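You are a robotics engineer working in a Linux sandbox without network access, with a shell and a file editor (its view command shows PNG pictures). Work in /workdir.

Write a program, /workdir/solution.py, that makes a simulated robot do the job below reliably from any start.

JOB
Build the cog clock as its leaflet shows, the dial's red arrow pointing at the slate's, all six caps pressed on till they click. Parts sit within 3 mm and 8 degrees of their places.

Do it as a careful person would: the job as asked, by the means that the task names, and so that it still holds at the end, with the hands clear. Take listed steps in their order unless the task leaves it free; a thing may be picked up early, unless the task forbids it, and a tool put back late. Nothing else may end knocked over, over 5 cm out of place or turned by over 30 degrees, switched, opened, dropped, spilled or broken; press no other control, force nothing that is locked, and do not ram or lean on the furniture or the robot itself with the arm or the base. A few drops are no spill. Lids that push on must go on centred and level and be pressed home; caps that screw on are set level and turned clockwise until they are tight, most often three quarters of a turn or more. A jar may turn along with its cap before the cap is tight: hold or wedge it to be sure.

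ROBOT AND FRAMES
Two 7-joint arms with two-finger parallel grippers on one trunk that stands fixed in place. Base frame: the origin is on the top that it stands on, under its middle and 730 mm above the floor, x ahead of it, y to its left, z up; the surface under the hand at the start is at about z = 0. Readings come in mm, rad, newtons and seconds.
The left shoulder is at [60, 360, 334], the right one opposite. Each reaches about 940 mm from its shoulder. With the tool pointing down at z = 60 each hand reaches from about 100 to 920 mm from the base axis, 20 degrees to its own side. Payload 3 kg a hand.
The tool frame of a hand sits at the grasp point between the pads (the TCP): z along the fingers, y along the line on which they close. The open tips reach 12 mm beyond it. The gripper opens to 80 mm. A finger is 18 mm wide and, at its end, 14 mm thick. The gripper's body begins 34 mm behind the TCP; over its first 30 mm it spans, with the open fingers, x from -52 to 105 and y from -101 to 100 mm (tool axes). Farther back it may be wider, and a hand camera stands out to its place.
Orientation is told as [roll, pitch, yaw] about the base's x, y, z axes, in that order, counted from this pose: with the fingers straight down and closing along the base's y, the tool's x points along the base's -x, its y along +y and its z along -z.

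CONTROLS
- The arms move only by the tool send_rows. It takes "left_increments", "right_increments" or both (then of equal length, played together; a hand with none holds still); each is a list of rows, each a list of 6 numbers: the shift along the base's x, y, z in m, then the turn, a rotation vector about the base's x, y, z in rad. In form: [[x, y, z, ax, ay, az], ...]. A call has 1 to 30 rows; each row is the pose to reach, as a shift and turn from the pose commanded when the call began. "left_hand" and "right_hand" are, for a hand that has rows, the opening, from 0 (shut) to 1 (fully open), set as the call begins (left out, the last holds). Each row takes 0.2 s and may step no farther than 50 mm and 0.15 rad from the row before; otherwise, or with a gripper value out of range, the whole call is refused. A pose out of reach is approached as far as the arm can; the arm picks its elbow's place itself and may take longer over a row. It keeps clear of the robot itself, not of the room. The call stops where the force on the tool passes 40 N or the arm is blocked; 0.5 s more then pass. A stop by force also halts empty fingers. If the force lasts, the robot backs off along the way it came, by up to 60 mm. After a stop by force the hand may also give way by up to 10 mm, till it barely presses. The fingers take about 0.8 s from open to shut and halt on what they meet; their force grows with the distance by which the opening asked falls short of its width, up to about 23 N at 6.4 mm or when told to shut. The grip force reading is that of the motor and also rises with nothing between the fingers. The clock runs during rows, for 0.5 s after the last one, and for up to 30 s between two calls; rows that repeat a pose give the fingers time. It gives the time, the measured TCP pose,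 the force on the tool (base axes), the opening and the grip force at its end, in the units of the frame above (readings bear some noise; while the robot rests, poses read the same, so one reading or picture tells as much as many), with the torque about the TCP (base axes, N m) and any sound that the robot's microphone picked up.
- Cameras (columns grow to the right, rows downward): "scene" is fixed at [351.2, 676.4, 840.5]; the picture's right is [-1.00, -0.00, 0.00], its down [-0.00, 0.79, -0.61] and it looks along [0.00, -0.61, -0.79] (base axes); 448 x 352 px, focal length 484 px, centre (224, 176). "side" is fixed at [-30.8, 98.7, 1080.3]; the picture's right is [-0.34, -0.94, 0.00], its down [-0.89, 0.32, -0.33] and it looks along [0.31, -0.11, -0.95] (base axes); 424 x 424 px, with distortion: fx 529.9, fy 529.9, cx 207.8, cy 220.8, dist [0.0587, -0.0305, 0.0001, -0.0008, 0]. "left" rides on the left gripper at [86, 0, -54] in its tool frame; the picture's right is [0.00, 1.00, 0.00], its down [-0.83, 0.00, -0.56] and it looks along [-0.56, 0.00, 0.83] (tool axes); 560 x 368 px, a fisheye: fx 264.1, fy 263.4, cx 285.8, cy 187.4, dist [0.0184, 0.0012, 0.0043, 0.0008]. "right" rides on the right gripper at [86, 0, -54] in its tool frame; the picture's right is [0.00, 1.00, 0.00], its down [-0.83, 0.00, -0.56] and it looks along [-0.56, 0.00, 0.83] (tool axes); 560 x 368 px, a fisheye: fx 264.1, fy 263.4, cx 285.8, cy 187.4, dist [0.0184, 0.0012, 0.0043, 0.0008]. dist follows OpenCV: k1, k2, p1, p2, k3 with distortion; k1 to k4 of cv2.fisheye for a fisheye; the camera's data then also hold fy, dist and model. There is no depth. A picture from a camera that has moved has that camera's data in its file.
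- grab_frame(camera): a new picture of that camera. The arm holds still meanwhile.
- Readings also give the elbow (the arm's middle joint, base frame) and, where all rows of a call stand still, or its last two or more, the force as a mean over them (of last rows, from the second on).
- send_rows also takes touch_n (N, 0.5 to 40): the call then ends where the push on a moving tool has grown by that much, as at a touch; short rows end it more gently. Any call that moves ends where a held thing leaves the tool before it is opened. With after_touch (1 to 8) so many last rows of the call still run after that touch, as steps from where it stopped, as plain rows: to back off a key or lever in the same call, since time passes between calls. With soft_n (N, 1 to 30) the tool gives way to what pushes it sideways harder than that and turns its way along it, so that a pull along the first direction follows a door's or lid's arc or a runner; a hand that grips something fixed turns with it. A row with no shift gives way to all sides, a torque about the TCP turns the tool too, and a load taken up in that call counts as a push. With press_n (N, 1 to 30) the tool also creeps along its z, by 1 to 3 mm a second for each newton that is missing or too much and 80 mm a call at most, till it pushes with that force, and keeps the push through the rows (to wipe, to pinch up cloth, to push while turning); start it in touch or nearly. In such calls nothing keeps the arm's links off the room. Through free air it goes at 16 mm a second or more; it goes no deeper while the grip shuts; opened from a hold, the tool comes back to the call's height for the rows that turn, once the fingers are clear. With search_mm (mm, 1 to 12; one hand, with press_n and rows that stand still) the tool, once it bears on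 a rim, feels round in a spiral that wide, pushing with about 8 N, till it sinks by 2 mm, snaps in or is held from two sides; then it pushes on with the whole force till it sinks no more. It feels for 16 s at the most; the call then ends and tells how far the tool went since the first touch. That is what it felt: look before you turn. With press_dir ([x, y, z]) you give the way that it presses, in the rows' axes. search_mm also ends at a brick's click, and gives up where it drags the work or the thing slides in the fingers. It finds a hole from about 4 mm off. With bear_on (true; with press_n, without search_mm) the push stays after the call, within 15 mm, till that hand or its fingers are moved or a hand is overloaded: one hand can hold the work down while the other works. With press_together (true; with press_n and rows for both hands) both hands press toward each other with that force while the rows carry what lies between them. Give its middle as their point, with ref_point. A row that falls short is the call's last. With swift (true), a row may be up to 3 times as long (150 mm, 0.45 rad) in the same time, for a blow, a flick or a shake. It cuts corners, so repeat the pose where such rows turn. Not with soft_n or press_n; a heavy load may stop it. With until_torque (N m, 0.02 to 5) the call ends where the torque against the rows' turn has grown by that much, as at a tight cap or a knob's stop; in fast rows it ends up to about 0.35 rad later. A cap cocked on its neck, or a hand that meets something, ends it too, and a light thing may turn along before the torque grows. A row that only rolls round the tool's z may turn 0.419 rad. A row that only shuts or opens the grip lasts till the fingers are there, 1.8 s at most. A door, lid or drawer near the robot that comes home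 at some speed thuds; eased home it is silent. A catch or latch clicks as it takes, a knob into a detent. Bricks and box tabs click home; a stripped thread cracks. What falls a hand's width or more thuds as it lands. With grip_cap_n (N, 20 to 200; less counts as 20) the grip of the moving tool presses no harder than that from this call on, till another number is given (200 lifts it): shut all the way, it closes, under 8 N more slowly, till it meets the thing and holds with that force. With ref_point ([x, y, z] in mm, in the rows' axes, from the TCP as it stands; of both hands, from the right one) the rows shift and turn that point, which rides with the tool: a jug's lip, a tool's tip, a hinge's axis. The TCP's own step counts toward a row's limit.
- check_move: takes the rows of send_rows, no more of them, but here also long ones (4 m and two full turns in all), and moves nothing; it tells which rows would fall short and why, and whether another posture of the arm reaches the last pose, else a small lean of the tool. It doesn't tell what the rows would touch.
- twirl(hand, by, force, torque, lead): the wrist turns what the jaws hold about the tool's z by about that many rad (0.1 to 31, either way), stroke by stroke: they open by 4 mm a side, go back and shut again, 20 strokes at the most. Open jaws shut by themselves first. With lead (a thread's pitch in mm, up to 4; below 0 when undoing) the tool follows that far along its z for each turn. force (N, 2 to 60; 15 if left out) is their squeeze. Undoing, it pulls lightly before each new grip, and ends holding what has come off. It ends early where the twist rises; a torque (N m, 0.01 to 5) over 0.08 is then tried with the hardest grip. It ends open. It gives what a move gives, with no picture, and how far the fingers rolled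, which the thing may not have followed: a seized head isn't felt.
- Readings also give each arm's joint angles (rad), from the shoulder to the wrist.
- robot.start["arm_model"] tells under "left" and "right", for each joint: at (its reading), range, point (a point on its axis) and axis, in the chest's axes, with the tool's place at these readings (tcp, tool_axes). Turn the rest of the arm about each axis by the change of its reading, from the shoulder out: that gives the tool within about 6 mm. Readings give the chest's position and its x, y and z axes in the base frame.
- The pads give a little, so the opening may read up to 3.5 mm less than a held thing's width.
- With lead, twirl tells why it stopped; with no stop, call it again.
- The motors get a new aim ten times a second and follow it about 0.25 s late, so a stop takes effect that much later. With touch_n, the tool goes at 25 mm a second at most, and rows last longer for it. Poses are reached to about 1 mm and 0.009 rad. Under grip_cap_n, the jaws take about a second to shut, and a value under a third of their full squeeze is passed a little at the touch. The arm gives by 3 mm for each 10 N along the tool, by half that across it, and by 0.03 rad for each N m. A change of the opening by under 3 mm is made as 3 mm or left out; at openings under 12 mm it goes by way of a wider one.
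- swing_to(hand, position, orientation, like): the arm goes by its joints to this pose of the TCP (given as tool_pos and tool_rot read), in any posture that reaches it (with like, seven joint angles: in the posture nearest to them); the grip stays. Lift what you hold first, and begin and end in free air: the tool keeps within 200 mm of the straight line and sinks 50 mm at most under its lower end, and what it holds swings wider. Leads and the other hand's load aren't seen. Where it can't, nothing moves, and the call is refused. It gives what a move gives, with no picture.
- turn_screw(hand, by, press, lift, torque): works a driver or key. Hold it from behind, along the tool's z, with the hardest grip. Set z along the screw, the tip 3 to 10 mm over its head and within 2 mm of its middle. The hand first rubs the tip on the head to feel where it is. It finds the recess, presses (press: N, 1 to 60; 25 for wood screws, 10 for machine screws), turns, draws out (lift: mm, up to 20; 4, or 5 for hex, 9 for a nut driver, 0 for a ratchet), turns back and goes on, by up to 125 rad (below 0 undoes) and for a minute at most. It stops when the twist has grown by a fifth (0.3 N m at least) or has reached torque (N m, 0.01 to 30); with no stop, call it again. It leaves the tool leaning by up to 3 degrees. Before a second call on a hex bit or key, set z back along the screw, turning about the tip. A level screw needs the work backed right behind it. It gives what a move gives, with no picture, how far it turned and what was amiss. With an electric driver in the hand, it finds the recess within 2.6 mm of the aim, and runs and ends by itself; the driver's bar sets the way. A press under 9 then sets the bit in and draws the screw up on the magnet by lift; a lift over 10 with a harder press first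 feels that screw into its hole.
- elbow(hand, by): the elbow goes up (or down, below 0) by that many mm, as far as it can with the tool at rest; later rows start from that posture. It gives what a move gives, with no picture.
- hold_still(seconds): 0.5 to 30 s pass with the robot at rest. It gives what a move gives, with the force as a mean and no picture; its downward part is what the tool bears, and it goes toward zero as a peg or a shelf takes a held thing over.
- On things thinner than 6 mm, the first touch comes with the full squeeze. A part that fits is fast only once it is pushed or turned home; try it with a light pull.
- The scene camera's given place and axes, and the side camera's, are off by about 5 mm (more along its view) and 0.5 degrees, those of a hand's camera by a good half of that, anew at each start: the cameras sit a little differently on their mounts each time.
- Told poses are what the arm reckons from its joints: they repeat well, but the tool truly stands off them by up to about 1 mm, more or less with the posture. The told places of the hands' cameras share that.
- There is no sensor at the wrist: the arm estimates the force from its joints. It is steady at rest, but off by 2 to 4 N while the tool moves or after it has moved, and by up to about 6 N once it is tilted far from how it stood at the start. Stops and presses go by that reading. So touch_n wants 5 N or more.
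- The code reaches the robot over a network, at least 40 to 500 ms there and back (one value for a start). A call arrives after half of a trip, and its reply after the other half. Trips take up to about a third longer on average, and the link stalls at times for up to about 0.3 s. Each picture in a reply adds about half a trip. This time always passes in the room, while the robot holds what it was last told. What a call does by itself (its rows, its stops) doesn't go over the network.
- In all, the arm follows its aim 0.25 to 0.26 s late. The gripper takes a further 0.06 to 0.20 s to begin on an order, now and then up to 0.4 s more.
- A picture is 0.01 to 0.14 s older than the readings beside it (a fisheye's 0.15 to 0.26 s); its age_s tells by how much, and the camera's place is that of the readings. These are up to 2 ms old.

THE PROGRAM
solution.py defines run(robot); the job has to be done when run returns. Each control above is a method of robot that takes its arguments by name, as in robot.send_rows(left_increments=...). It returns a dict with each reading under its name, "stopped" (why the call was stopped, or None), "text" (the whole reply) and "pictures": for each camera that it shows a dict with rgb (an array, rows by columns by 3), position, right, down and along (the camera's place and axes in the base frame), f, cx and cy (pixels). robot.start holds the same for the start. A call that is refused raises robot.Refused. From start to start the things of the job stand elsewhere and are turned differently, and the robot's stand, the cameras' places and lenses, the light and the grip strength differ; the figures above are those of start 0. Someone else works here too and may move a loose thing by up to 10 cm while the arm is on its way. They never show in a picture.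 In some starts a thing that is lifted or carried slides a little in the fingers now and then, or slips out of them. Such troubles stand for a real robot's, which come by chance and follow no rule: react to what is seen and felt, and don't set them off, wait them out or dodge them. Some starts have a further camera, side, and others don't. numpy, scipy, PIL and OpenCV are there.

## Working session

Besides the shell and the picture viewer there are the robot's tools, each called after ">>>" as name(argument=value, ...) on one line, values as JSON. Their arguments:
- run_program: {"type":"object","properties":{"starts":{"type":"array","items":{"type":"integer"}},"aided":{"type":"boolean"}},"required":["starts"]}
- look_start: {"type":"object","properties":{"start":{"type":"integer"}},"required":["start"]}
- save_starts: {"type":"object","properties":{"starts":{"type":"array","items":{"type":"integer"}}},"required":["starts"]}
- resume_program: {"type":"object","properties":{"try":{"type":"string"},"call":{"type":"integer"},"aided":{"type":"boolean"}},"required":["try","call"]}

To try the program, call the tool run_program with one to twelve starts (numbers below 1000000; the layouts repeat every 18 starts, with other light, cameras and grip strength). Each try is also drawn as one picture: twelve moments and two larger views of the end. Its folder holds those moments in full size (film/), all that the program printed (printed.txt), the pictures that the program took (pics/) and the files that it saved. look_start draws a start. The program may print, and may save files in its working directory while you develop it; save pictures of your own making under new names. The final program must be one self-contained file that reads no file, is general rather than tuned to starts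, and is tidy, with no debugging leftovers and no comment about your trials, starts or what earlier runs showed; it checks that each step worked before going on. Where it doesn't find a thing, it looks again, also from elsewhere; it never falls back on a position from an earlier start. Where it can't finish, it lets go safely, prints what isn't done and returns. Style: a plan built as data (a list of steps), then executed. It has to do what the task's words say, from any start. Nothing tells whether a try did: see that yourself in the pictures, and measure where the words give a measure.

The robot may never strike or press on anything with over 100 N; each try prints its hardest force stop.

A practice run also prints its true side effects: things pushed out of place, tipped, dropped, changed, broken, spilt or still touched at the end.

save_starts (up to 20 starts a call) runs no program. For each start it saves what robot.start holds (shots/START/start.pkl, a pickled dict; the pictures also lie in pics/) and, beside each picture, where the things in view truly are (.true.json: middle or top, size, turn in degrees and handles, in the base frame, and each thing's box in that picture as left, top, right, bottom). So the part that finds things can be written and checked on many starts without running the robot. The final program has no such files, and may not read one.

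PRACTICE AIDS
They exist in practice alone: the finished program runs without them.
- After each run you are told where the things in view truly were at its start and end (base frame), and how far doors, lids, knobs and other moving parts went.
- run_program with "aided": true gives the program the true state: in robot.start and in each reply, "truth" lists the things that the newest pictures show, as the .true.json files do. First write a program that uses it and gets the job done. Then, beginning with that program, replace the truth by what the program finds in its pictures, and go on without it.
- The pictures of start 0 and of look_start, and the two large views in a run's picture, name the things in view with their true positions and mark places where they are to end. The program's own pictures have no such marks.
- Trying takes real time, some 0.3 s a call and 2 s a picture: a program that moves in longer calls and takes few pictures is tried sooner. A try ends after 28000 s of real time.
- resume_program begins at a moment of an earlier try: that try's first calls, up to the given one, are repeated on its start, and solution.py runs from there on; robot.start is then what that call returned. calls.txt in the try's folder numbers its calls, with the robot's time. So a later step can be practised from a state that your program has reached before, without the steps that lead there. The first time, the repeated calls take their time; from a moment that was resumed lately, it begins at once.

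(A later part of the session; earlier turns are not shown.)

```bash
cd /workdir && sed -n 150,294p dev/src/30_vision.py && cat dev/src/65_grasps.py
```

```text
        over, beside = gx * normal[..., :1] + gy * normal[..., 1:], gy * normal[..., :1] - gx * normal[..., 1:]
        strength = np.maximum(np.linalg.norm(over, axis=2) - 0.6 * np.linalg.norm(beside, axis=2), 0)
        strength[self.paint[:, None] & (over[..., 0] > 0)] = 0
        for style, sign in (Shape.LIGHT_LINE, 1), (Shape.DARK_LINE, -1):
            rows = self.style == style
            if rows.any():
                flanks = [sum(sample(slope, (places + 1.5 * side * normal)[rows], kind)[..., 0] * normal[rows, :, i]
                              for i, slope in enumerate(self.view.slopes)) * -side * sign for side in (-1, 1)]
                strength[rows] = np.sqrt(np.maximum(flanks, 0).prod(axis=0))
        belief = strength ** 2 / (strength ** 2 + 0.04 ** 2)
        if self.colour:
            own = 0.15 + 0.85 * self.colour.likeness(sample(self.view.tint, places - 1.5 * normal))
            if self.colour.dark:
                own = own * np.where(over[..., 0] > 0, 1, 0.3)
            belief[self.outline] *= own[self.outline]
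        return strength, belief

    def matches(self, reach):
        """For each piece of edge: how many pixels off its best match within the reach lies, and the trust in that match."""
        offsets = np.arange(-reach, reach + 0.01, self.STEP)
        s, belief = self.evidence(offsets[:, None] * self.normal)
        peak = (s[:, 1:-1] >= s[:, :-2]) & (s[:, 1:-1] > s[:, 2:])
        merit = peak * belief[:, 1:-1] * np.exp(-0.5 * (offsets[1:-1] / (0.6 * reach)) ** 2)
        rows, best = np.arange(self.count), (merit * s[:, 1:-1] ** 0.3).argmax(axis=1) + 1
        before, top, after = s[rows, best - 1], s[rows, best], s[rows, best + 1]
        fine = np.clip(0.5 * (after - before) / (2 * top - before - after + 1e-9), -0.5, 0.5)
        return offsets[best] + self.STEP * fine, belief[rows, best] * (merit.max(axis=1) > 0)

    def net(self, match, doubt):
        """The length of edge found, less a toll on the length sought that the doubt adds to."""
        weight, toll = self.length * np.where(self.firm, 1, 0.6), np.where(self.firm, 0.4, 0.25) + doubt
        return weight @ match - weight @ toll


def freedom(shifts=(), turns=()):
    """The ways in which a fit may move a pose: each vector's length is the likely shift in mm or turn in degrees."""
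    return np.transpose([np.r_[v, 0, 0, 0] for v in shifts] + [np.r_[0, 0, 0, np.radians(v)] for v in turns])


FREE = freedom(5 * np.eye(3), 15 * np.eye(3))
FLAT = freedom([5 * X, 5 * Y], [30 * Z])


class Fit:
    """A shape that is moved, within its freedom, till its edges lie on edges in the views.

    Each view may stand off its told place by the play. Net tells how well the views bear the pose out,
    share is the part of the outline that was found, and firmness tells how well they fix each of the ways.
    """

    def __init__(self, shape, pose, views, ways=FREE, blockers=(), colour=None, play=0.0, doubt=0.0):
        self.shape, self.pose, self.views, self.ways = shape, pose, views, ways
        self.blockers, self.colour, self.play, self.doubt = blockers, colour, play, doubt
        self.moved = np.zeros(ways.shape[1] + 3 * len(views))
        self.net, self.share, self.firmness = 0.0, 0.0, np.zeros(ways.shape[1])

    def traces(self):
        nudges = self.play * self.moved[self.ways.shape[1]:].reshape(-1, 3)
        traces = [Trace(self.shape, self.pose.shifted(nudge), view, self.blockers, self.colour)
                  for view, nudge in zip(self.views, nudges)]
        return {i: trace for i, trace in enumerate(traces) if trace.count}

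    def seek(self, radius):
        """Slides the shape level, by up to the radius in mm, to where the views show most of its edges."""
        steps = np.arange(-radius, radius + 1.0)
        shifts = np.array([(x, y, 0) for x, y in product(steps, steps)])
        score = np.zeros((len(steps), len(steps)), np.float32)
        for trace in self.traces().values():
            middle = trace.points.mean(axis=0)
            _, belief = trace.evidence(trace.view.project(middle + shifts) - trace.view.project(middle), cv2.INTER_LINEAR)
            own = np.float32(trace.net(belief, self.doubt)).reshape(score.shape)
            score += 0.3 * own + 0.7 * cv2.dilate(own, None)
        self.pose, self.net = self.pose.shifted(shifts[score.argmax()]), score.max()
        return self

    def refine(self, *reaches):
        """One round for each reach, the distance in pixels within which edges are sought."""
        for reach in reaches:
            traces, pivot = self.traces(), self.pose @ self.shape.points.mean(axis=0)
            if not traces:
                break
            slope = np.vstack([t.scale[:, None] * np.c_[np.c_[t.across, np.cross(t.points - pivot, t.across)] @ self.ways,
                               np.kron(np.eye(len(self.views))[i], self.play * t.across)] for i, t in traces.items()])
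            offset, trust = np.hstack([trace.matches(reach) for trace in traces.values()])
            trust = trust * np.hstack([t.length * np.where(t.firm, 1, 0.4) for t in traces.values()]) / 8
            step = np.zeros_like(self.moved)
            for width in (reach, reach / 2, reach / 4):
                weight = trust / (1 + ((offset - slope @ step) / width) ** 2)
                stiffness = np.eye(len(step)) + slope.T @ (slope * weight[:, None])
                step = np.linalg.solve(stiffness, slope.T @ (weight * offset) - self.moved)
            self.moved, self.firmness = self.moved + step, np.diag(stiffness)[:self.ways.shape[1]]
            change = self.ways @ step[:self.ways.shape[1]]
            self.pose = self.pose.turned(Rotation.from_rotvec(change[3:]).as_matrix(), pivot).shifted(change[:3])
        return self

    def judge(self, slack=0.8):
        net = found = sought = 0.0
        for trace in self.traces().values():
            offset, trust = trace.matches(max(2.5, 2 * slack))
            match = trust * np.exp(-0.5 * (offset / slack) ** 2)
            net += trace.net(match, self.doubt)
            found += trace.length[trace.firm] @ match[trace.firm]
            sought += trace.length[trace.firm].sum()
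        self.net, self.share = net, found / (sought + 5)
        return self


def best(fits, count):
    return sorted(fits, key=lambda fit: -fit.net)[:count]


def best_fit(fits, *reaches):
    return best((fit.refine(*reaches).judge() for fit in fits), 1)[0]


def pad_shape(opening):
    """The edges of the dark finger pads that stand out in the hand's own pictures."""
    shape = Shape(1.0)
    for side in (-1, 1):
        tip, heel, far = (PAD_CORNERS + Y * opening / 2) * [1, side, 1]
        inward = -side * Y
        shape.edge(heel + Z, tip - Z, X, inward, Shape.PAINT)
        shape.edge(heel + 1.3 * inward - X, far + X, -Z, inward, Shape.PAINT)
        shape.edge(tip + inward, tip + 6 * inward, X, -Z, Shape.PAINT)
        shape.edge(far + inward, far + 5 * inward, -Z, X, Shape.PAINT)
    return shape


def find_mount(picture, opening):
    """Where the camera truly sits on its hand, judged by where it sees the finger pads."""
    view, pads = View(picture, opening), pad_shape(opening)
    view.blockers = []
    guesses = [view.tool @ Pose(CAMERA_MOUNT.rot @ offset) for offset in product((-4, 0, 4), (-4, 0, 4), (-4, 4))]
    fit = best_fit([Fit(pads, guess, [view], freedom(20 * np.eye(3))) for guess in guesses], 8, 6, 4, 3, 2, 2)
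    return CAMERA_MOUNT.shifted(-(view.tool.inv @ fit.pose).pos)


def commonest_tint(tints):
    """The densest cluster among the redder half of these tints."""
    centre = np.median(tints[tints[:, 0] > np.median(tints[:, 0])], axis=0)
    for _ in range(5):
        centre = tints[np.linalg.norm(tints - centre, axis=1) < 0.05].mean(axis=0)
    return centre


# ---------------------------------------------------------------- ways to hold a part

OFFSETS = (0, -13, 13, -26, 26)
LEANS = (-34, -30, -22, -12, 0, 15, 30, 40, 46, 50, 53, 56)
PITCH_RANGE = (-33, 52)
TOPPLING, FLATTEST = 68, 78
UNSTEADY = 1000


@cache
def hub_places(kind, pitch, sideways):
    """Places between the pads for the middle of the hub, at this pitch of the tool to its axis, as (cost, place).

    The pads have to reach well past a cap's dome, on which they would wedge.
    """
    line = np.linspace(-kind.core, kind.core, 41) @ tool_rot(0, pitch)
    places = []
    for x, z in product((-8, -6, -3, 0, 3, 6, 8) if sideways else (0,), np.arange(-3.5, 23, 1.5 if sideways else 1)):
        points = line + [x, 0, z]
        covered = (np.abs(points[:, 0]) < 8.5) & (np.abs(points[:, 2] - 3) < 9)
        length = covered.mean() * kind.height
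        if length > (6 if kind.family == "cap" else 3.5):
            cost = 2 * max(0, 7 - length) + 0.5 * abs(x) + 0.2 * np.linalg.norm(line[covered].mean(axis=0))
            places.append((cost, np.array([x, 0, z])))
    return sorted(places, key=lambda entry: entry[0])


def approaches(part, pitches, aligned, spacing=15):
    """Spins about the part's axis, and pitches to it, for fingers that close across the hub about level.

    The given pitches count from the part's axis if aligned, else from the vertical.
    """
    down = part.pose.rot.T @ -Z
    for spin in bearing(down) + np.arange(0, 360, spacing):
        x, y, z = turn(Z, -spin) @ down
        if abs(y) < 0.52:
            yield from ((spin, round(pitch + (not aligned) * np.degrees(np.arctan2(-x, -z))), pitch) for pitch in pitches)


def holds(room, part, spin, pitch, sideways):
    """Tool poses with the hub between the pads that are clear of the ground and of the part's brim, as (cost, pose)."""
    kind, rot = part.kind, part.pose.rot @ tool_rot(spin, pitch)
    places = hub_places(kind, pitch, sideways)
    poses = [looking(part.middle, rot, place) for _, place in places]
    fingers = np.array(finger_boxes(2 * kind.hub) + finger_boxes(OPENING))
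    for (cost, _), pose, floor in zip(places, poses, room.depth_gaps(poses, part)):
        if floor > 1 and boxes_gaps(fingers, (pose.inv @ part.pose) @ kind.brim).min(initial=9) > 1.2:
            yield cost + max(0, 2.4 - floor), pose


def steady_holds(room, part, spacing):
    """For each turn of the tool: the holds from which the part can be put down steadily, as nearly upright as may be."""
    for spin, pitch, lean in approaches(part, LEANS, False, spacing):
        choices = [(cost + 0.05 * abs(lean) + set_downs(part.carried(pose.inv))[0][0], pose)
                   for cost, pose in holds(room, part, spin, pitch, sideways=True)]
        yield [choice for choice in choices if choice[0] < UNSTEADY]


def pinches(room, part, spacing):
    """For each turn of the tool: poses from which the fingers shut on a small part anyhow, swinging it round as they may.

    Leaning the most, they may also nip it with their very tips.
    """
    for yaw, lean in product(range(0, 360, spacing), LEANS):
        places = [*product((0, -3, 3, -6, 6), [0], (6, 8.5, 11))] + [(-6, 0, 15)] * (lean == max(LEANS))
        poses = [looking(part.middle, tool_rot(yaw, lean), place) for place in places]
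        cost = 0.05 * abs(lean) + 0.3 * abs(wrap(angle(poses[0].rot[:, 1], part.pose.axis), 90))
        floors = room.depth_gaps(poses, part)
        yield [(cost + 2 * abs(x) + 0.5 * z, pose) for (x, _, z), pose, floor in zip(places, poses, floors) if floor > 1]


def rim_holds(room, part, spacing):
    """For each turn of the tool: holds across the rim of an overturned wheel, best leaning far enough to right it."""
    for yaw, (cost, lean) in product(range(0, 360, spacing), [(0, -34), (5, -30), (100, 0)]):
        poses = [looking(part.pose @ (DISC / 2 * Z), tool_rot(yaw, lean), (0, 0, z)) for z in np.arange(3, 10)]
        floors = room.floor_gaps(poses, hand_points(80))
        yield [(cost + i, pose) for i, (pose, floor) in enumerate(zip(poses, floors)) if floor > 1]


def topples(pose, part):
    """Whether a finger at this pose, sweeping the part along, would meet it so high that it falls over."""
    return np.ptp(part.hull[:, 2]) > 18 and (pose @ hand_points(0))[:, 2].min() > part.hull[:, 2].min() + 9


def strokes(room, part):
    """Level strokes with the side of the shut fingers that push a small part to where it has more room, as (cost, start, end)."""
    for yaw, side, length in product(range(0, 360, 15), (1, -1), (20, 60)):
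        ahead = side * tool_rot(yaw)[:, 1]
        gain = room.space_at(part.middle + length * ahead) - room.space_at(part.middle)
        if gain > 3 and room.can_slide(part, length * ahead):
            behind = part.middle + ahead * (np.min((part.hull - part.middle) @ ahead) - 16)
            for lean in (-30, -15, 0, 25, 45):
                start = looking(behind, tool_rot(yaw, lean), (-9 * np.sin(np.radians(2 * lean)), 0, 12))
                ends = [start, start.shifted((length + 2) * ahead)]
                start, end = (pose.shifted(Z * (0.8 - room.floor_gaps(ends, hand_points(0)).min())) for pose in ends)
                overlap = part.hull[:, 2].max() - (start @ hand_points(0))[:, 2].min()
                if overlap > 1.8:
                    yield 0.1 * length + 0.05 * abs(lean) + max(0, 8 - overlap) - 2 * gain, start, end


def opening_for(part, pose):
    """How wide the fingers have to be to come down around a rim, or a hub that may lie askew or off their middle."""
    if part.overturned:
        return round(min(2 * part.kind.reach + 11, 80))
    held = part.carried(pose.inv)
    askew = abs(held.pose.axis[1])
    width = 2 * part.kind.hub * np.sqrt(max(0, 1 - askew ** 2)) + part.kind.height * askew + 2 * abs(held.middle[1])
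    return round(np.clip(width + 11, OPENING, 80))


def way_in(pose, back=30):
    return [pose.shifted(-distance * pose.axis) for distance in np.linspace(back, 0, 4)]


def grounded(load, pitch):
    """The tool at this pitch, with its load's middle over the origin, as low as it goes on level ground."""
    tool = looking(np.zeros(3), tool_rot(0, pitch), load.middle)
    return tool.shifted(Z * max(-(tool @ load.hull)[:, 2].min(), 1.5 - (tool @ hand_points(OPENING))[:, 2].min()))


def set_downs(load):
    """Ways to put a load down on level ground at the origin, as (cost, tool pose), the best first: upright, if it can be.

    An overturned wheel is stood on its rim, leaning so that it topples onto its foot.
    """
    kind, ways = load.kind, []
    pitch = np.degrees(np.arctan2(load.pose.axis[0], -load.pose.axis[2]))
    if kind in DISCS and 100 < pitch < 155:
        ways.append((0, grounded(load, min(pitch - TOPPLING, FLATTEST))))
    tipping = np.degrees(np.arctan2(kind.hub, kind.height / 2))
    for rest, cost in (0, 0), (90, 60), (-90, 60), (180, 0 if kind.family == "spacer" else 120):
        lying, wanted = abs(rest) == 90, wrap(pitch + rest)
        lean, tool = abs(wanted - np.clip(wanted, *PITCH_RANGE)), grounded(load, np.clip(wanted, *PITCH_RANGE))
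        fall = (tool @ load.middle)[2] - (kind.hub if lying else kind.height / 2)
        steady = lean < 0.65 * (90 - tipping if lying else tipping) and fall < 5
        ways.append((cost + 0.4 * lean + 3 * fall + UNSTEADY * (not steady), tool))
    return sorted(ways, key=lambda way: way[0])
```

```bash
cd /workdir && cat dev/src/60_room.py dev/src/70_robot.py; cat dev/dbg.py | head -120
```

```text
# ---------------------------------------------------------------- keeping clear

ALOFT = 160.0
OPENING = 27
SLACK = 0.02
GATES = {side: Pose([410, 200 * sign, 230], TOOL_DOWN) for side, sign in SIDES.items()}
PARKED = {side: Pose([340, 390 * sign, 430], TOOL_DOWN) for side, sign in SIDES.items()}


def hand_boxes(opening, berth=0.0):
    """The fingers and the body of the hand, the body widened by the berth."""
    return np.array(finger_boxes(opening) + [(low - berth * (X + Y), high + berth * (X + Y)) for low, high in BODY_BOXES])


def boxes_gaps(boxes, points):
    """How far each point lies outside all of the boxes."""
    beyond = np.maximum(boxes[:, 0] - points[:, None], points[:, None] - boxes[:, 1])
    return (np.linalg.norm(np.maximum(beyond, 0), axis=-1) + np.minimum(beyond.max(axis=-1), 0)).min(axis=1)


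def box_points(boxes, spacing):
    """Points along the edges of boxes."""
    points = []
    for low, high in boxes:
        lattice = np.array(list(product(*(np.linspace(a, b, int((b - a) / spacing) + 2) for a, b in zip(low, high)))))
        points.append(lattice[((lattice == low) | (lattice == high)).sum(axis=1) >= 2])
    return np.vstack(points)


@cache
def hand_points(opening):
    return box_points(hand_boxes(opening), 45)


def placed(poses, points):
    """The points as each of the poses carries them."""
    return np.einsum("nij,kj->nki", [pose.rot for pose in poses], points) + np.array([pose.pos for pose in poses])[:, None]


def solids_gap(solids, points):
    return np.min([solid.distance(pose.inv @ points) for solid, pose in solids], axis=0)


def outline_points(pose, half):
    corners = np.c_[half * [[1, 1], [-1, 1], [-1, -1], [1, -1]], [0] * 4]
    sides = zip(corners, np.roll(corners, 1, axis=0))
    return pose @ np.vstack([np.linspace(a, b, int(np.linalg.norm(b - a) / 6)) for a, b in sides])


class Room:
    """What a hand has to keep clear of: the ground, walls and leaflet, and things as points with margins."""

    def __init__(self, scene, aim=None, ignored=None):
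        self.ground, self.pins_near = scene.ground, scene.pins_near
        face = np.array([-np.sin(np.radians(LEAFLET_LEAN)), 0, np.cos(np.radians(LEAFLET_LEAN))])
        low, high = scene.leaflet_span
        leaflet = Solid([face, Z, -Y, Y], [6 * face, LEAFLET_TOP * Z, (low - 10) * Y, (high + 10) * Y])
        walls = [Solid([Y], [scene.table_low[1] * Y]), Solid([-X], [scene.table_high[0] * X])]
        self.solids = [(leaflet, scene.leaflet)] + [(wall, scene.board) for wall in walls]
        pins = np.vstack([np.linspace([x, y, 0], [x, y, height], height // 4) for x, y, height in PINS.values()])
        clouds = [(outline_points(scene.board, scene.board_half + 1), 0), (outline_points(scene.slate, SLATE_HALF + 1), 0),
                  (scene.slate @ (pins - 2.5 * Z), 2.5), *((part.hull, 0) for part in scene.built),
                  *((thing.hull, 0 if thing is aim else 1.5) for thing in scene.loose if thing is not ignored)]
        self.points = np.vstack([points for points, _ in clouds])
        self.margins = np.concatenate([[margin] * len(points) for points, margin in clouds])

    def floor_gaps(self, poses, points):
        """For each pose: how far the points that it carries stay above the ground."""
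        points = placed(poses, points)
        return (points[..., 2] - self.ground(points, 1.5)).min(axis=1)

    def depth_gaps(self, poses, part):
        """For each pose: how far the hand stays above the ground and, if the part is on a pin, above the hub under it."""
        lowest = placed(poses, hand_points(OPENING))[..., 2].min(axis=1)
        under = part.hull[:, 2].min() + 1.5 if self.pins_near(part.middle, part.kind.hub) else 0
        return np.minimum(self.floor_gaps(poses, hand_points(OPENING)), lowest - under)

    def wall_gaps(self, poses, balls):
        """For each pose: how far the hand and the arm's balls stay from the walls and the leaflet; fingers may come nearer."""
        hand = (solids_gap(self.solids, placed(poses, hand_points(80))) + 12 * (hand_points(80)[:, 2] > -30)).min(axis=1)
        return np.minimum(hand, (solids_gap(self.solids, balls) - Linkage.RADII).min(axis=1))

    def arm_gap(self, arm, pose):
        """How far the arm stays from the board and the things, with its hand at the pose."""
        balls = arm.linkage.balls(arm.linkage.solve([pose])[0])[0]
        return np.min(np.minimum(cdist(balls, self.points).min(axis=1), balls[:, 2] - BOARD_TOP) - Linkage.RADII)

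    def thing_gap(self, pose, boxes, frame=Pose(), limit=25.0):
        """How far boxes, given in a frame on the tool, stay from the things."""
        points = (pose @ frame).inv @ self.points
        near = np.all((points > boxes[:, 0].min(axis=0) - limit) & (points < boxes[:, 1].max(axis=0) + limit), axis=1)
        return (boxes_gaps(boxes, points[near]) - self.margins[near]).min(initial=limit)

    def gap(self, poses, opening, load=None):
        """How far the hand, and the load in it, stay from the ground and the things in all of these poses."""
        boxes = hand_boxes(opening, 4)
        gaps = [self.floor_gaps(poses, hand_points(opening)).min()] + [self.thing_gap(pose, boxes) for pose in poses]
        if load:
            box = np.array([[load.kind.hull.min(axis=0), load.kind.hull.max(axis=0)]])
            gaps += [self.floor_gaps(poses, load.hull[::5]).min()] + [self.thing_gap(pose, box, load.pose) for pose in poses]
        return min(gaps)

    def clear_way(self, poses, opening, margin, _arm=None):
        """The poses if the hand keeps the margin in all of them, else None."""
        return poses if all(self.gap([pose], opening) > margin for pose in reversed(poses)) else None

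    def can_slide(self, part, shift):
        """Whether a small part can slide so far and come no nearer to a thing or an edge."""
        gaps = cdist(np.linspace(part.middle, part.middle + shift, 21)[:, :2], self.points[:, :2]).min(axis=1)
        return gaps.min() >= min(gaps[0] - 0.5, part.kind.hub + 6)

    def space_at(self, point):
        """A measure of how well a hand gets at a part there: by its distance from things and edges, and from what is tall."""
        near = level_distance(self.points, point).min()
        return min(near, 28) + 0.2 * min(solids_gap(ROBOT_BLOCKERS + self.solids, point), 150)

    def passable(self, arm, way):
        """Whether the hand and its load keep well clear of the ground and the things on this way."""
        return self.gap([way[0], *in_steps(way[0], way, 12, 6)], round(arm.opening), arm.load) > 8


def berth_gaps(points):
    """How far points of a hand stay outside the berth that the robot keeps round its pedestals."""
    kept = np.interp(points[..., 2], (10, 45, 150, 200), (88, 101, 101, 90))
    return np.hypot(points[..., 0] - 60, np.abs(points[..., 1]) - 360) - kept


def body_gaps(arm, poses, postures):
    """For each pose: how much room the hand and the arm have to spare from the post, the pedestals and the other shoulder.

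    The post is drawn too large, so a lack counts less there.
    """
    hand, balls = placed(poses, hand_points(OPENING)), arm.linkage.balls(postures)
    points, radii = np.hstack([hand, balls]), np.r_[[0] * hand.shape[1], Linkage.RADII]
    other = arm.linkage.points[0] * [1, -1, 1]
    shoulder = np.linalg.norm(np.maximum(np.abs(points - other) - 70 * Y, 0), axis=2) - 58 - radii - 14
    post = solids_gap(POST, points) - radii - 14
    return np.hstack([shoulder, np.maximum(post, 0.3 * post), berth_gaps(hand), 2 * solids_gap(PEDESTALS, hand) - 14,
                      solids_gap(PEDESTALS, balls[:, 4:]) - Linkage.RADII[4:]]).min(axis=1)


def within_reach(arm, room, postures):
    """Whether the arm, passing these postures, keeps its elbow up and stays off its limits, the robot's body and the walls.

    It may leave a tight place, but not go farther into it.
    """
    poses, slack, swivel = arm.linkage.poses(postures), arm.linkage.slack(postures), np.abs(postures[:, 2])
    body = body_gaps(arm, poses, postures)
    walls = room.wall_gaps(poses, arm.linkage.balls(postures)) if room else [np.inf]
    return (slack.min() >= np.clip(slack[0] - 0.003, 0, SLACK) and swivel.max() < max(0.9, 1.5 * swivel[0])
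            and min(body) > min(5, body[0]) - 2 and min(walls) > min(6, walls[0]) - 2)


def strain(arm, room, poses):
    """For each pose: a cost that grows as the arm nears its limits, a straight wrist, the robot or the walls; infinite past them.

    Reaching round behind the post costs, too.
    """
    postures, slack = arm.linkage.solve(poses)
    body, walls = body_gaps(arm, poses, postures), room.wall_gaps(poses, arm.linkage.balls(postures))
    cost = (np.interp(slack, (0, 0.12, 0.28), (100, 19, 0)) + np.interp(postures[:, 5], (0.2, 0.45), (15, 0))
            + np.interp(body, (-8, 4, 20), (100, 16, 0)) + np.interp(postures[:, 0], (1.5, 1.7), (0, 100))
            + np.maximum(30 - walls, 0))
    return np.where((slack > SLACK) & (body > -8) & (walls > 8), cost, np.inf)


def between(*postures):
    """The postures passed while the joints go evenly from one to the next."""
    return np.vstack([np.linspace(a, b, int(np.abs(b - a).max() / 0.1) + 2) for a, b in zip(postures, postures[1:])])


def crossings(arm, goal):
    """Ways to the goal as the joints would swing: directly, with both ends drawn away from the robot, and by the middle."""
    leave, enter = (pose.shifted(X * max(0, np.interp(pose.pos[1] * SIDES[arm.side], (130, 300), (300, 380)) - pose.pos[0]))
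                    for pose in (arm.aim, goal))
    end, first, last, middle = arm.linkage.solve([goal, leave, enter, Pose([400, 100 * SIDES[arm.side], 220], TOOL_DOWN)])[0]
    first[6] = arm.posture[6] + wrap(first[6] - arm.posture[6], 2 * np.pi)
    middle[6] = (first[6] + last[6]) / 2
    routes = [(arm.aim, [arm.posture, end], goal), (leave, [first, last], enter), (leave, [first, middle, last], enter)]
    for start, via, finish in routes:
        yield [arm.aim, *in_steps(arm.aim, [start, *arm.linkage.poses(between(*via))[1:-1], finish, goal], 50, 10)]


def low_ways(arm, room, goal, then):
    """Free ways to the goal and on, each as low as it can be: up to some height, by a ramp or straight, across, and down."""
    for across, (rise, slope) in product(crossings(arm, goal), ((15, 0.5), (15, 100), (0, 0.3))):
        run = np.cumsum([0] + [level_distance(a.pos, b.pos) for a, b in zip(across, across[1:])])
        line = np.linspace(arm.aim.pos[2], goal.pos[2], len(across))
        ceiling = np.minimum(line[0] + rise + slope * (run + 3), line[-1] + 15 + max(slope, 0.5) * (run[-1] - run + 3))
        for floor in [0] + [height for height in (50, 70, 90, 110, 130, 160, 200, 260) if height > line.min()]:
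            way = [Pose([*pose.pos[:2], z], pose.rot) for pose, z in zip(across, np.minimum(np.maximum(line, floor), ceiling))]
            if room is None or room.passable(arm, way):
                if within_reach(arm, room, arm.linkage.track(arm.posture, in_steps(arm.aim, [*way, goal, *then], 40, 10))):
                    yield way
                    break


def ways_up(arm, room, pose, posture):
    """Free ways from the pose and posture up to where the arm can swing to its gate, each with the posture that it ends in.

    Last come those that leave it to the robot to get round its own post, unless the elbow could meet a wall meanwhile.
    """
    climb, roundabout = max(ALOFT - pose.pos[2], 0), []
    tops = [pose.shifted(share * (GATES[arm.side].pos - pose.pos) * (X + Y) + climb * Z) for share in (0, 0.2, 0.4, 0.6, 0.8)]
    costs, gate = strain(arm, room, tops) + 2 * np.arange(len(tops)), arm.linkage.solve([GATES[arm.side]])[0][0]
    for i, rise in product(np.argsort(costs), (15, 45, ALOFT, 0)):
        start, corner = (pose.shifted(min(height, rise, climb) * Z) for height in (15, ALOFT))
        way = [start, *in_steps(start, [corner, tops[i]], 40, 10)]
        if np.isfinite(costs[i]) and (i or rise == 15):
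            postures = arm.linkage.track(posture, way)
            if within_reach(arm, room, postures) and room.passable(arm, way):
                if within_reach(arm, room, between(postures[-1], gate)):
                    yield way, postures[-1]
                else:
                    roundabout.append((way, postures[-1]))
    if solids_gap(room.solids, arm.linkage.points[1]) > Linkage.ELBOW_REACH:
        yield from roundabout
# ---------------------------------------------------------------- moving about

# Where each camera goes to survey the table: its position, and the tool's yaw and pitch.
SURVEY = {"left": [((420, 280, 330), 0, 34), ((420, 20, 300), 0, 34), ((330, 60, 260), -46, 26), ((190, 150, 330), -90, 34)],
          "right": [((420, -330, 330), 0, 34), ((420, -90, 300), 0, 34), ((330, -100, 260), 46, 26), ((220, -170, 320), 90, 34),
                    ((220, 100, 300), 90, 26)]}

# Where a thing may lie in the tool's frame for a close look or a wide one, as (cost, place).
CLOSE_BY = [(0, (10, 0, 62)), (8, (60, 0, 80)), (20, (40, 0, 135))]
FROM_AFAR = [(0, (-60, 0, 170)), (10, (-100, 0, 240))]


class Robot:
    """Both arms, with the scene that they work in."""

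    def __init__(self, robot):
        self.arms = [Arm(robot, side) for side in SIDES]
        self.scene = self.busy = None

    def room(self):
        return Room(self.scene) if self.scene else None

    def glide(self, arm, goal, then):
        """Goes to the goal by a low way."""
        for way in low_ways(arm, self.room(), goal, then):
            if arm.reaches([*way, goal, *then]):
                arm.follow(way[:1], way)
                arm.follow([goal], stride=5)
                return True
        return False

    def fly(self, arm, goal, then, tight=False):
        """Goes up, swings across by the joints, which also sets the elbow right, and goes down to the goal."""
        room = self.room()
        rise, top = next(ways_up(arm, room, goal, arm.linkage.solve([goal])[0][0]) if room else iter(()), (None, None))
        if not rise:
            return False
        down, across = [*rise[::-1], goal], arm.linkage.poses(between(arm.posture, top))
        if tight and not arm.reaches([*across, *down, *then]) and arm.reaches(across):
            return False
        if not (up := next((way for way, _ in islice(ways_up(arm, room, arm.aim, arm.posture), 6) if arm.reaches(way)), None)):
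            return False
        arm.follow(up)
        postures = between(arm.posture, top)
        direct = within_reach(arm, room, postures) and room.passable(arm, arm.linkage.poses(postures))
        aloft = (direct or arm.swing_to(GATES[arm.side], tries=25)) and arm.swing_to(down[0], top, tries=3)
        if aloft and arm.reaches([*down, *then]):
            arm.retreat = rise if tight else []
            arm.follow(down[:-1])
            arm.follow([goal], stride=5)
            return True
        return False

    def travel(self, arm, goal, then=()):
        """Takes the hand to the goal, if there is a way there and on through the later poses. Tells whether there was."""
        if self.busy is not arm:
            self.park()
            self.busy = arm
            arm.swing_to(GATES[arm.side])
        if retreat := [pose for pose in arm.retreat if pose.pos[2] > arm.aim.pos[2]]:
            arm.move(retreat)
        arm.retreat, ends = [], [goal, *then]
        if body_gaps(arm, ends, arm.linkage.solve(ends)[0]).min() < 12:
            return self.fly(arm, goal, then, tight=True)
        low = (arm.load or arm.aim.near(goal, 90, 30)) and abs(arm.posture[2]) < 0.8
        return any(go(arm, goal, then) for go in ((self.glide, self.fly) if low else (self.fly, self.glide)))

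    def park(self):
        """Takes the busy arm out of the other's way."""
        if arm := self.busy:
            if not self.travel(arm, GATES[arm.side]):
                arm.lift(ALOFT)
                arm.swing_to(GATES[arm.side], tries=25)
            if not arm.swing_to(PARKED[arm.side]):
                raise Trouble(f"the {arm.side} arm finds no way back")
            self.busy = None

    def draw_back(self):
        """Brings the open hands up and away from wherever they stood."""
        for arm in self.arms:
            x, y, z = arm.pose.pos
            arm.move([Pose([min(x, 450), y, max(z, 330)], arm.pose.rot)], **{arm.side + "_hand": 1})
            arm.swing_to(PARKED[arm.side])

    def go_to_best(self, options, arms, widest=OPENING):
        """Starts on the cheapest option that an arm can follow, and returns the arm and the option's poses.

        An option is (cost, pose, plan): the pose is about where it ends, and plan(arm) gives its poses or None.
        Empty fingers that stand wider than the plans allow for are narrowed first.
        """
        room, ends, ranked = self.room(), [pose for _, pose, _ in options], []
        for arm in arms if options else ():
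            detour = [0.03 * arm.aim.gap(end)[1] if arm is self.busy else 8 for end in ends]
            astray = [0.05 * max(0, 100 - SIDES[arm.side] * end.pos[1]) for end in ends]
            costs = strain(arm, room, ends) + detour + astray + [cost for cost, _, _ in options]
            ranked += [(cost, plan, arm) for cost, (_, _, plan) in zip(costs, options) if np.isfinite(cost)]
        ranked.sort(key=lambda entry: entry[0])
        if ranked:
            least, _, first = ranked[0]
            ranked.sort(key=lambda entry: ((entry[0] - least) // 30, entry[2] is not first))
        plans = ((arm, plan(arm)) for _, plan, arm in ranked)
        sound = ((arm, poses) for arm, poses in plans
                 if poses and np.isfinite(strain(arm, room, [*poses, poses[-1].shifted(25 * Z)])).all())
        for arm, poses in islice(sound, 100):
            if not arm.load and arm.opening > widest + 3:
                arm.grip(widest)
            if self.travel(arm, poses[0], poses[1:]):
                return arm, poses
        return None, None

    def survey(self):
        """Pictures of the whole table."""
        views = []
        for arm in self.arms:
            own = []
            for position, yaw, pitch in SURVEY[arm.side]:
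                if self.travel(arm, looking(np.array(position), tool_rot(yaw, pitch), CAMERA_MOUNT.pos)):
                    own.append(arm.look())
            if own and not self.scene:
                arm.board_tint = commonest_tint(np.vstack([view.board_tint() for view in own]))
                for view in own:
                    view.tint -= arm.board_tint
            views += own
        return views

    def corner_looks(self):
        """Pictures of the table's corners, of which the survey shows little."""
        low, high = self.scene.table_low + (200, 90), self.scene.table_high - (110, 90)
        corners = [self.scene.board @ [x, y, -BOARD_TOP] for y in (low[1], high[1]) for x in (low[0], high[0])]
        return [view for corner in corners for view in self.look_at(corner, FROM_AFAR)]

    def look_at(self, point, places, earlier=()):
        """A list of one picture of the point, from another side than the earlier ones; empty if no hand can look there."""
        def plan(pose, _arm):
            return room.clear_way([pose], 80, 10) and room.clear_way([pose], OPENING, 10)

        room, blockers, options = self.room(), self.scene.blockers(), []
        around = point + np.c_[circle(9, 6), [-3] * 6]
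        for yaw, pitch, (cost, at) in product(range(0, 360, 20), (0, 25, 48), places):
            pose = looking(point, tool_rot(yaw, pitch), at)
            eye = pose @ CAMERA_MOUNT.pos
            alike = sum(max(0, 50 - angle(eye - point, view.pose.pos - point)) for view in earlier)
            hidden = sum(solid.hides(frame.inv @ around, frame.inv @ eye).mean() for solid, frame in blockers[:10])
            options.append((cost + 0.15 * pitch + alike + 40 * hidden, pose, partial(plan, pose)))
        arm, _ = self.go_to_best(options, self.arms, widest=80)
        if arm and arm.opening < 60:
            arm.grip(80)
        return [arm.look()] if arm else []
import time,pickle
LOG=open('log.txt','w')
def log(*a): print(*a,file=LOG,flush=True)
REC=[]
P=lambda p:(p.pos,p.rot)
def r1(v): return np.round(v,1).tolist()
class Spy:
    def __init__(s,robot): s.r=robot; s.start=robot.start; s.Refused=robot.Refused; s.truth=[]; s.n=0; s.pic=0; s.seen={}; s.touched=set(); s.t=0
    def watch(s):
        for t in s.truth:
            k=t['name']
            if 'cap' in k or 'short' in k or any(n in k for n in s.touched): continue
            if k in s.seen and np.linalg.norm(np.subtract(t['centre'],s.seen[k]))>6: log('  MOVED',s.n,k,s.seen[k],t['centre'],'hand passed at',r1(min((boxes_gaps(hand_boxes(o),(p.inv@s.seen[k])[None])[0] for p,o in TRAIL),default=0)))
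            s.seen[k]=t['centre']
    def __getattr__(s,name):
        def call(**k):
            try: o=getattr(s.r,name)(**k)
            except s.Refused as e: s.n+=1; log('  #',s.n,name,'REFUSED',str(e)[:200]); raise
            s.n+=1; s.t=o.get('time',s.t)
            if name=='grab_frame': s.truth=o.get('truth') or []; s.pic+=1; s.watch()
            side='left' if 'left_increments' in k or k.get('hand')=='left' else 'right'
            opts={a:b for a,b in k.items() if 'increments' not in a and a not in('position','orientation','like','press_dir')}
            if name=='check_move':
                if 'fall short' in o['text']: log('  #',s.n,'check',o['text'][o['text'].index('(row'):][:90].replace('\n',' '))
            elif name!='grab_frame' and (o.get('stopped') or 'heard' in o['text']):
                log('  #',s.n,name,opts,r1(o[side+'_tool_pos']),'F',r1(o[side+'_contact_force']),'w',o[side+'_gripper_width'],(o.get('stopped') or '').split('; the commanded')[0].replace('the force on the tool changed by as much as was asked','touch').split(': ',1)[-1][:150],[l for l in o['text'].split('\n') if 'heard' in l] or '')
            if name=='swing_to' and np.abs(np.subtract(o[side+'_joint angles'],k['like'])).max()>0.35: log('  #',s.n,'swing off',r1(o[side+'_joint angles']),r1(k['like']))
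            return o
        return call
_note=Arm.note
TRAIL=[]
def note(arm,reply):
    try: _note(arm,reply)
    finally:
        B=arm.linkage.balls(arm.posture[None])[0]; g=(solids_gap(POST,B)-Linkage.RADII); h=solids_gap(POST,arm.pose@hand_points(27)).min()
        q,sl=arm.linkage.solve([arm.pose]); d=np.linalg.norm(arm.linkage.balls(q)[0][:2].mean(0)-B[:2].mean(0))
        if d>140 and reply.get('time',0)>7 and abs(d-getattr(arm,'dev',0))>25: log('  ELBOW',arm.side,round(d),r1(arm.pose.pos),r1(arm.posture))
        if d<=140 or abs(d-getattr(arm,'dev',0))>25: arm.dev=d
        if min(g.min(),h)<4: log('  NEAR POST',arm.side,r1(g),r1(h),r1(arm.posture))
Arm.note=note
_send=Arm.send
MOVES=[]
def send(arm,poses,**k):
    TRAIL.extend((p,round(arm.opening)) for p in in_steps(arm.aim,poses,10,5)); del TRAIL[:-600]; q,a=arm.posture,arm.aim
    try: return _send(arm,poses,**k)
    finally:
        if not all(a.near(p,30,10) for p in poses): MOVES.append((arm.robot.n,arm.side,q,[P(p) for p in [a,*poses]],arm.posture,P(arm.pose))); pickle.dump(MOVES,open('moves.pkl','wb'))
Arm.send=send
Plain=Builder
class Builder(Plain):
    def __init__(s,robot): s.spy=Spy(robot); super().__init__(s.spy)
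    def carry_out(s,step):
        log('STEP',s.spy.n,step.part,step.pin,f't {s.spy.t:.0f} cpu {time.process_time():.0f}'); s.step=step
        try: super().carry_out(step)
        except Stuck as e: log('FAILED',e); raise
    def retire(s):
        super().retire(); log('END',s.spy.n,f'p{s.spy.pic} t {s.spy.t:.0f} cpu {time.process_time():.0f}')
    def true(s,kind,mid):
        T=[t for t in s.spy.truth if kind.name in t['name']]
        t=min(T,key=lambda t:np.linalg.norm(mid-t['centre']),default=None)
        return t if t and np.linalg.norm(mid-t['centre'])<25 else None
    def err(s,kind,pose):
        m=pose@((kind.hull.min(0)+kind.hull.max(0))/2); t=s.true(kind,m)
        return f"e{r1(m-t['centre'])} tilt {pose.tilt:.0f}/{t['tilt']} ey {wrap(pose.yaw-t['yaw'],kind.period) if kind.period else 0:.1f}" if t else f"tilt {pose.tilt:.0f}"
    def examine(s,spot,kinds):
        t=time.process_time(); p=super().examine(spot,kinds)
        log(' examine',s.spy.n,f'p{s.spy.pic}',r1(spot.middle),spot.spread,'->',p and (p.kind.name,r1(p.middle),s.err(p.kind,p.pose)),f'{time.process_time()-t:.0f}s')
        s.rec('examine',s.busy,kinds=[k.name for k in kinds],middle=spot.middle,spread=spot.spread,found=p and (p.kind.name,P(p.pose))); return p
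    def take_stock(s):
        super().take_stock(); log(' stock',s.spy.n,len(s.scene.loose),'slate',r1(s.scene.slate.pos),round(s.scene.slate.yaw,1))
    def take(s,part,options):
        t=time.process_time(); options=list(options); s.spy.touched.add(part.kind.name); s.tk=''
        arm=super().take(part,options)
        log(' take',s.spy.n,part.kind.name,len(options),arm and (arm.side,arm.opening,'hub',r1(arm.load.middle),'tilt',round(180-arm.pose.tilt),'yaw',round(bearing(-arm.pose.rot[:,0])),'j',r1(arm.posture[1:4])),s.tk,f'{time.process_time()-t:.0f}s'); return arm
    def debug_take(s,arm,part,fit):
        s.tk=f'p{s.spy.pic} sh{fit.share:.2f} d{r1((fit.pose.pos-part.pose.pos)@arm.pose.rot)[:2]}'; s.rec('take',arm,part=(part.kind.name,P(part.pose)))
        if fit.share<0.3: log('  pre-grasp',s.tk)
    def push(s,part):
        t=time.process_time(); r=super().push(part); log(' push',s.spy.n,part.kind.name,r1(part.middle),r and (s.busy.side,r1(s.pushed_from[-1].pos),'tilt',round(180-s.busy.pose.tilt),'to',r1(s.scene.loose[-1].middle)),f'{time.process_time()-t:.0f}s'); return r
    def put_aside(s,arm):
        load=arm.load; super().put_aside(arm); log(' aside',s.spy.n,r1(s.scene.loose[-1].middle),'tilt',round(load.carried(arm.pose).pose.tilt))
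    def debug_load(s,arm,view,firm,slid,fit):
        s.rec('bottom' if getattr(s,'bottom',0) else 'load',arm); s.bottom=False; k=arm.load.kind; was=view.tool@arm.load.pose
        d=lambda f:f"sh{f.share:.2f} net{f.net:.0f} d{r1((f.pose@k.core-was@k.core)@view.tool.rot)} r{r1(np.degrees(rotvec(f.pose.rot@was.rot.T))@view.tool.rot)[1:]}"
        log('  load',s.spy.n,f'p{s.spy.pic}','firm',d(firm),s.err(k,fit.pose),'| SLID '+d(slid) if fit is slid else f'| {slid.net-firm.net:.0f}')
    def debug_bottom(s,arm,short): log("  bottom",s.spy.n,r1(short)); s.bottom=True
    def debug_slate(s,view,fit):
        log('  slate',f"sh{fit.share:.2f} d{r1(fit.pose.pos-s.scene.slate.pos)} yaw {fit.pose.yaw:.1f} tilt {fit.pose.tilt:.1f}")
    def debug_brink(s,arm,end,nudge): s.br=(nudge,r1(((arm.pose.pos-end.pos)*(X+Y))@end.rot)[:2])
    def debug_entry(s,arm,end,brink,ok):
        log('  entry',s.spy.n,ok,'nudge,brink',*s.br,'at',r1(((arm.pose.pos-end.pos)*(X+Y))@end.rot)[:2],'depth',r1(brink-arm.pose.pos[2]),arm.side); s.rec('push',arm,ok=ok,end=P(end),at=P(arm.pose))
    def seat(s,arm,step):
        try: r=super().seat(arm,step)
        except Trouble as e:
            if 'brought' in str(e): s.dump(arm)
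            raise
        log('  seated',s.spy.n,r1(r),arm.sounds); return r
    def dump(s,arm):
        log('  DUMP',s.spy.n,r1(arm.posture),r1(arm.aim.pos),[(r1(t.middle),t.weight) for t in s.scene.loose])
        s.rec('dump',arm,posture=arm.posture,aim=P(arm.aim),loose=[([k.name for k in t.kinds],t.middle,t.hull,t.weight) for t in s.scene.loose])
    def rec(s,what,arm,**k):
        REC.append(dict(what=what,pic=s.spy.pic,side=arm.side,opening=arm.opening,mount=arm.mount.pos,tint=arm.board_tint,slate=P(s.scene.slate),board=(P(s.scene.board),s.scene.board_half),cams={a.side:(a.mount and a.mount.pos,a.board_tint) for a in s.arms},seated=[(p.kind.name,P(p.pose)) for p in s.scene.seated],load=arm.load and (arm.load.kind.name,P(arm.load.pose)),step=(s.step.part,s.step.pin,s.step.yaw),truth=s.spy.truth,**k)); pickle.dump(REC,open('rec.pkl','wb'))
    def debug_confirm(s,kind,view,seen,fit):
        s.rec('confirm',s.busy)
        log('  confirm',s.spy.n,f'p{s.spy.pic}',f"sh{fit.share:.2f} d{r1(fit.pose.pos-seen.pos)} dyaw {wrap(fit.pose.yaw-seen.yaw):.1f} f{fit.firmness[-1]:.0f}",kind.name,s.err(kind,fit.pose))
```

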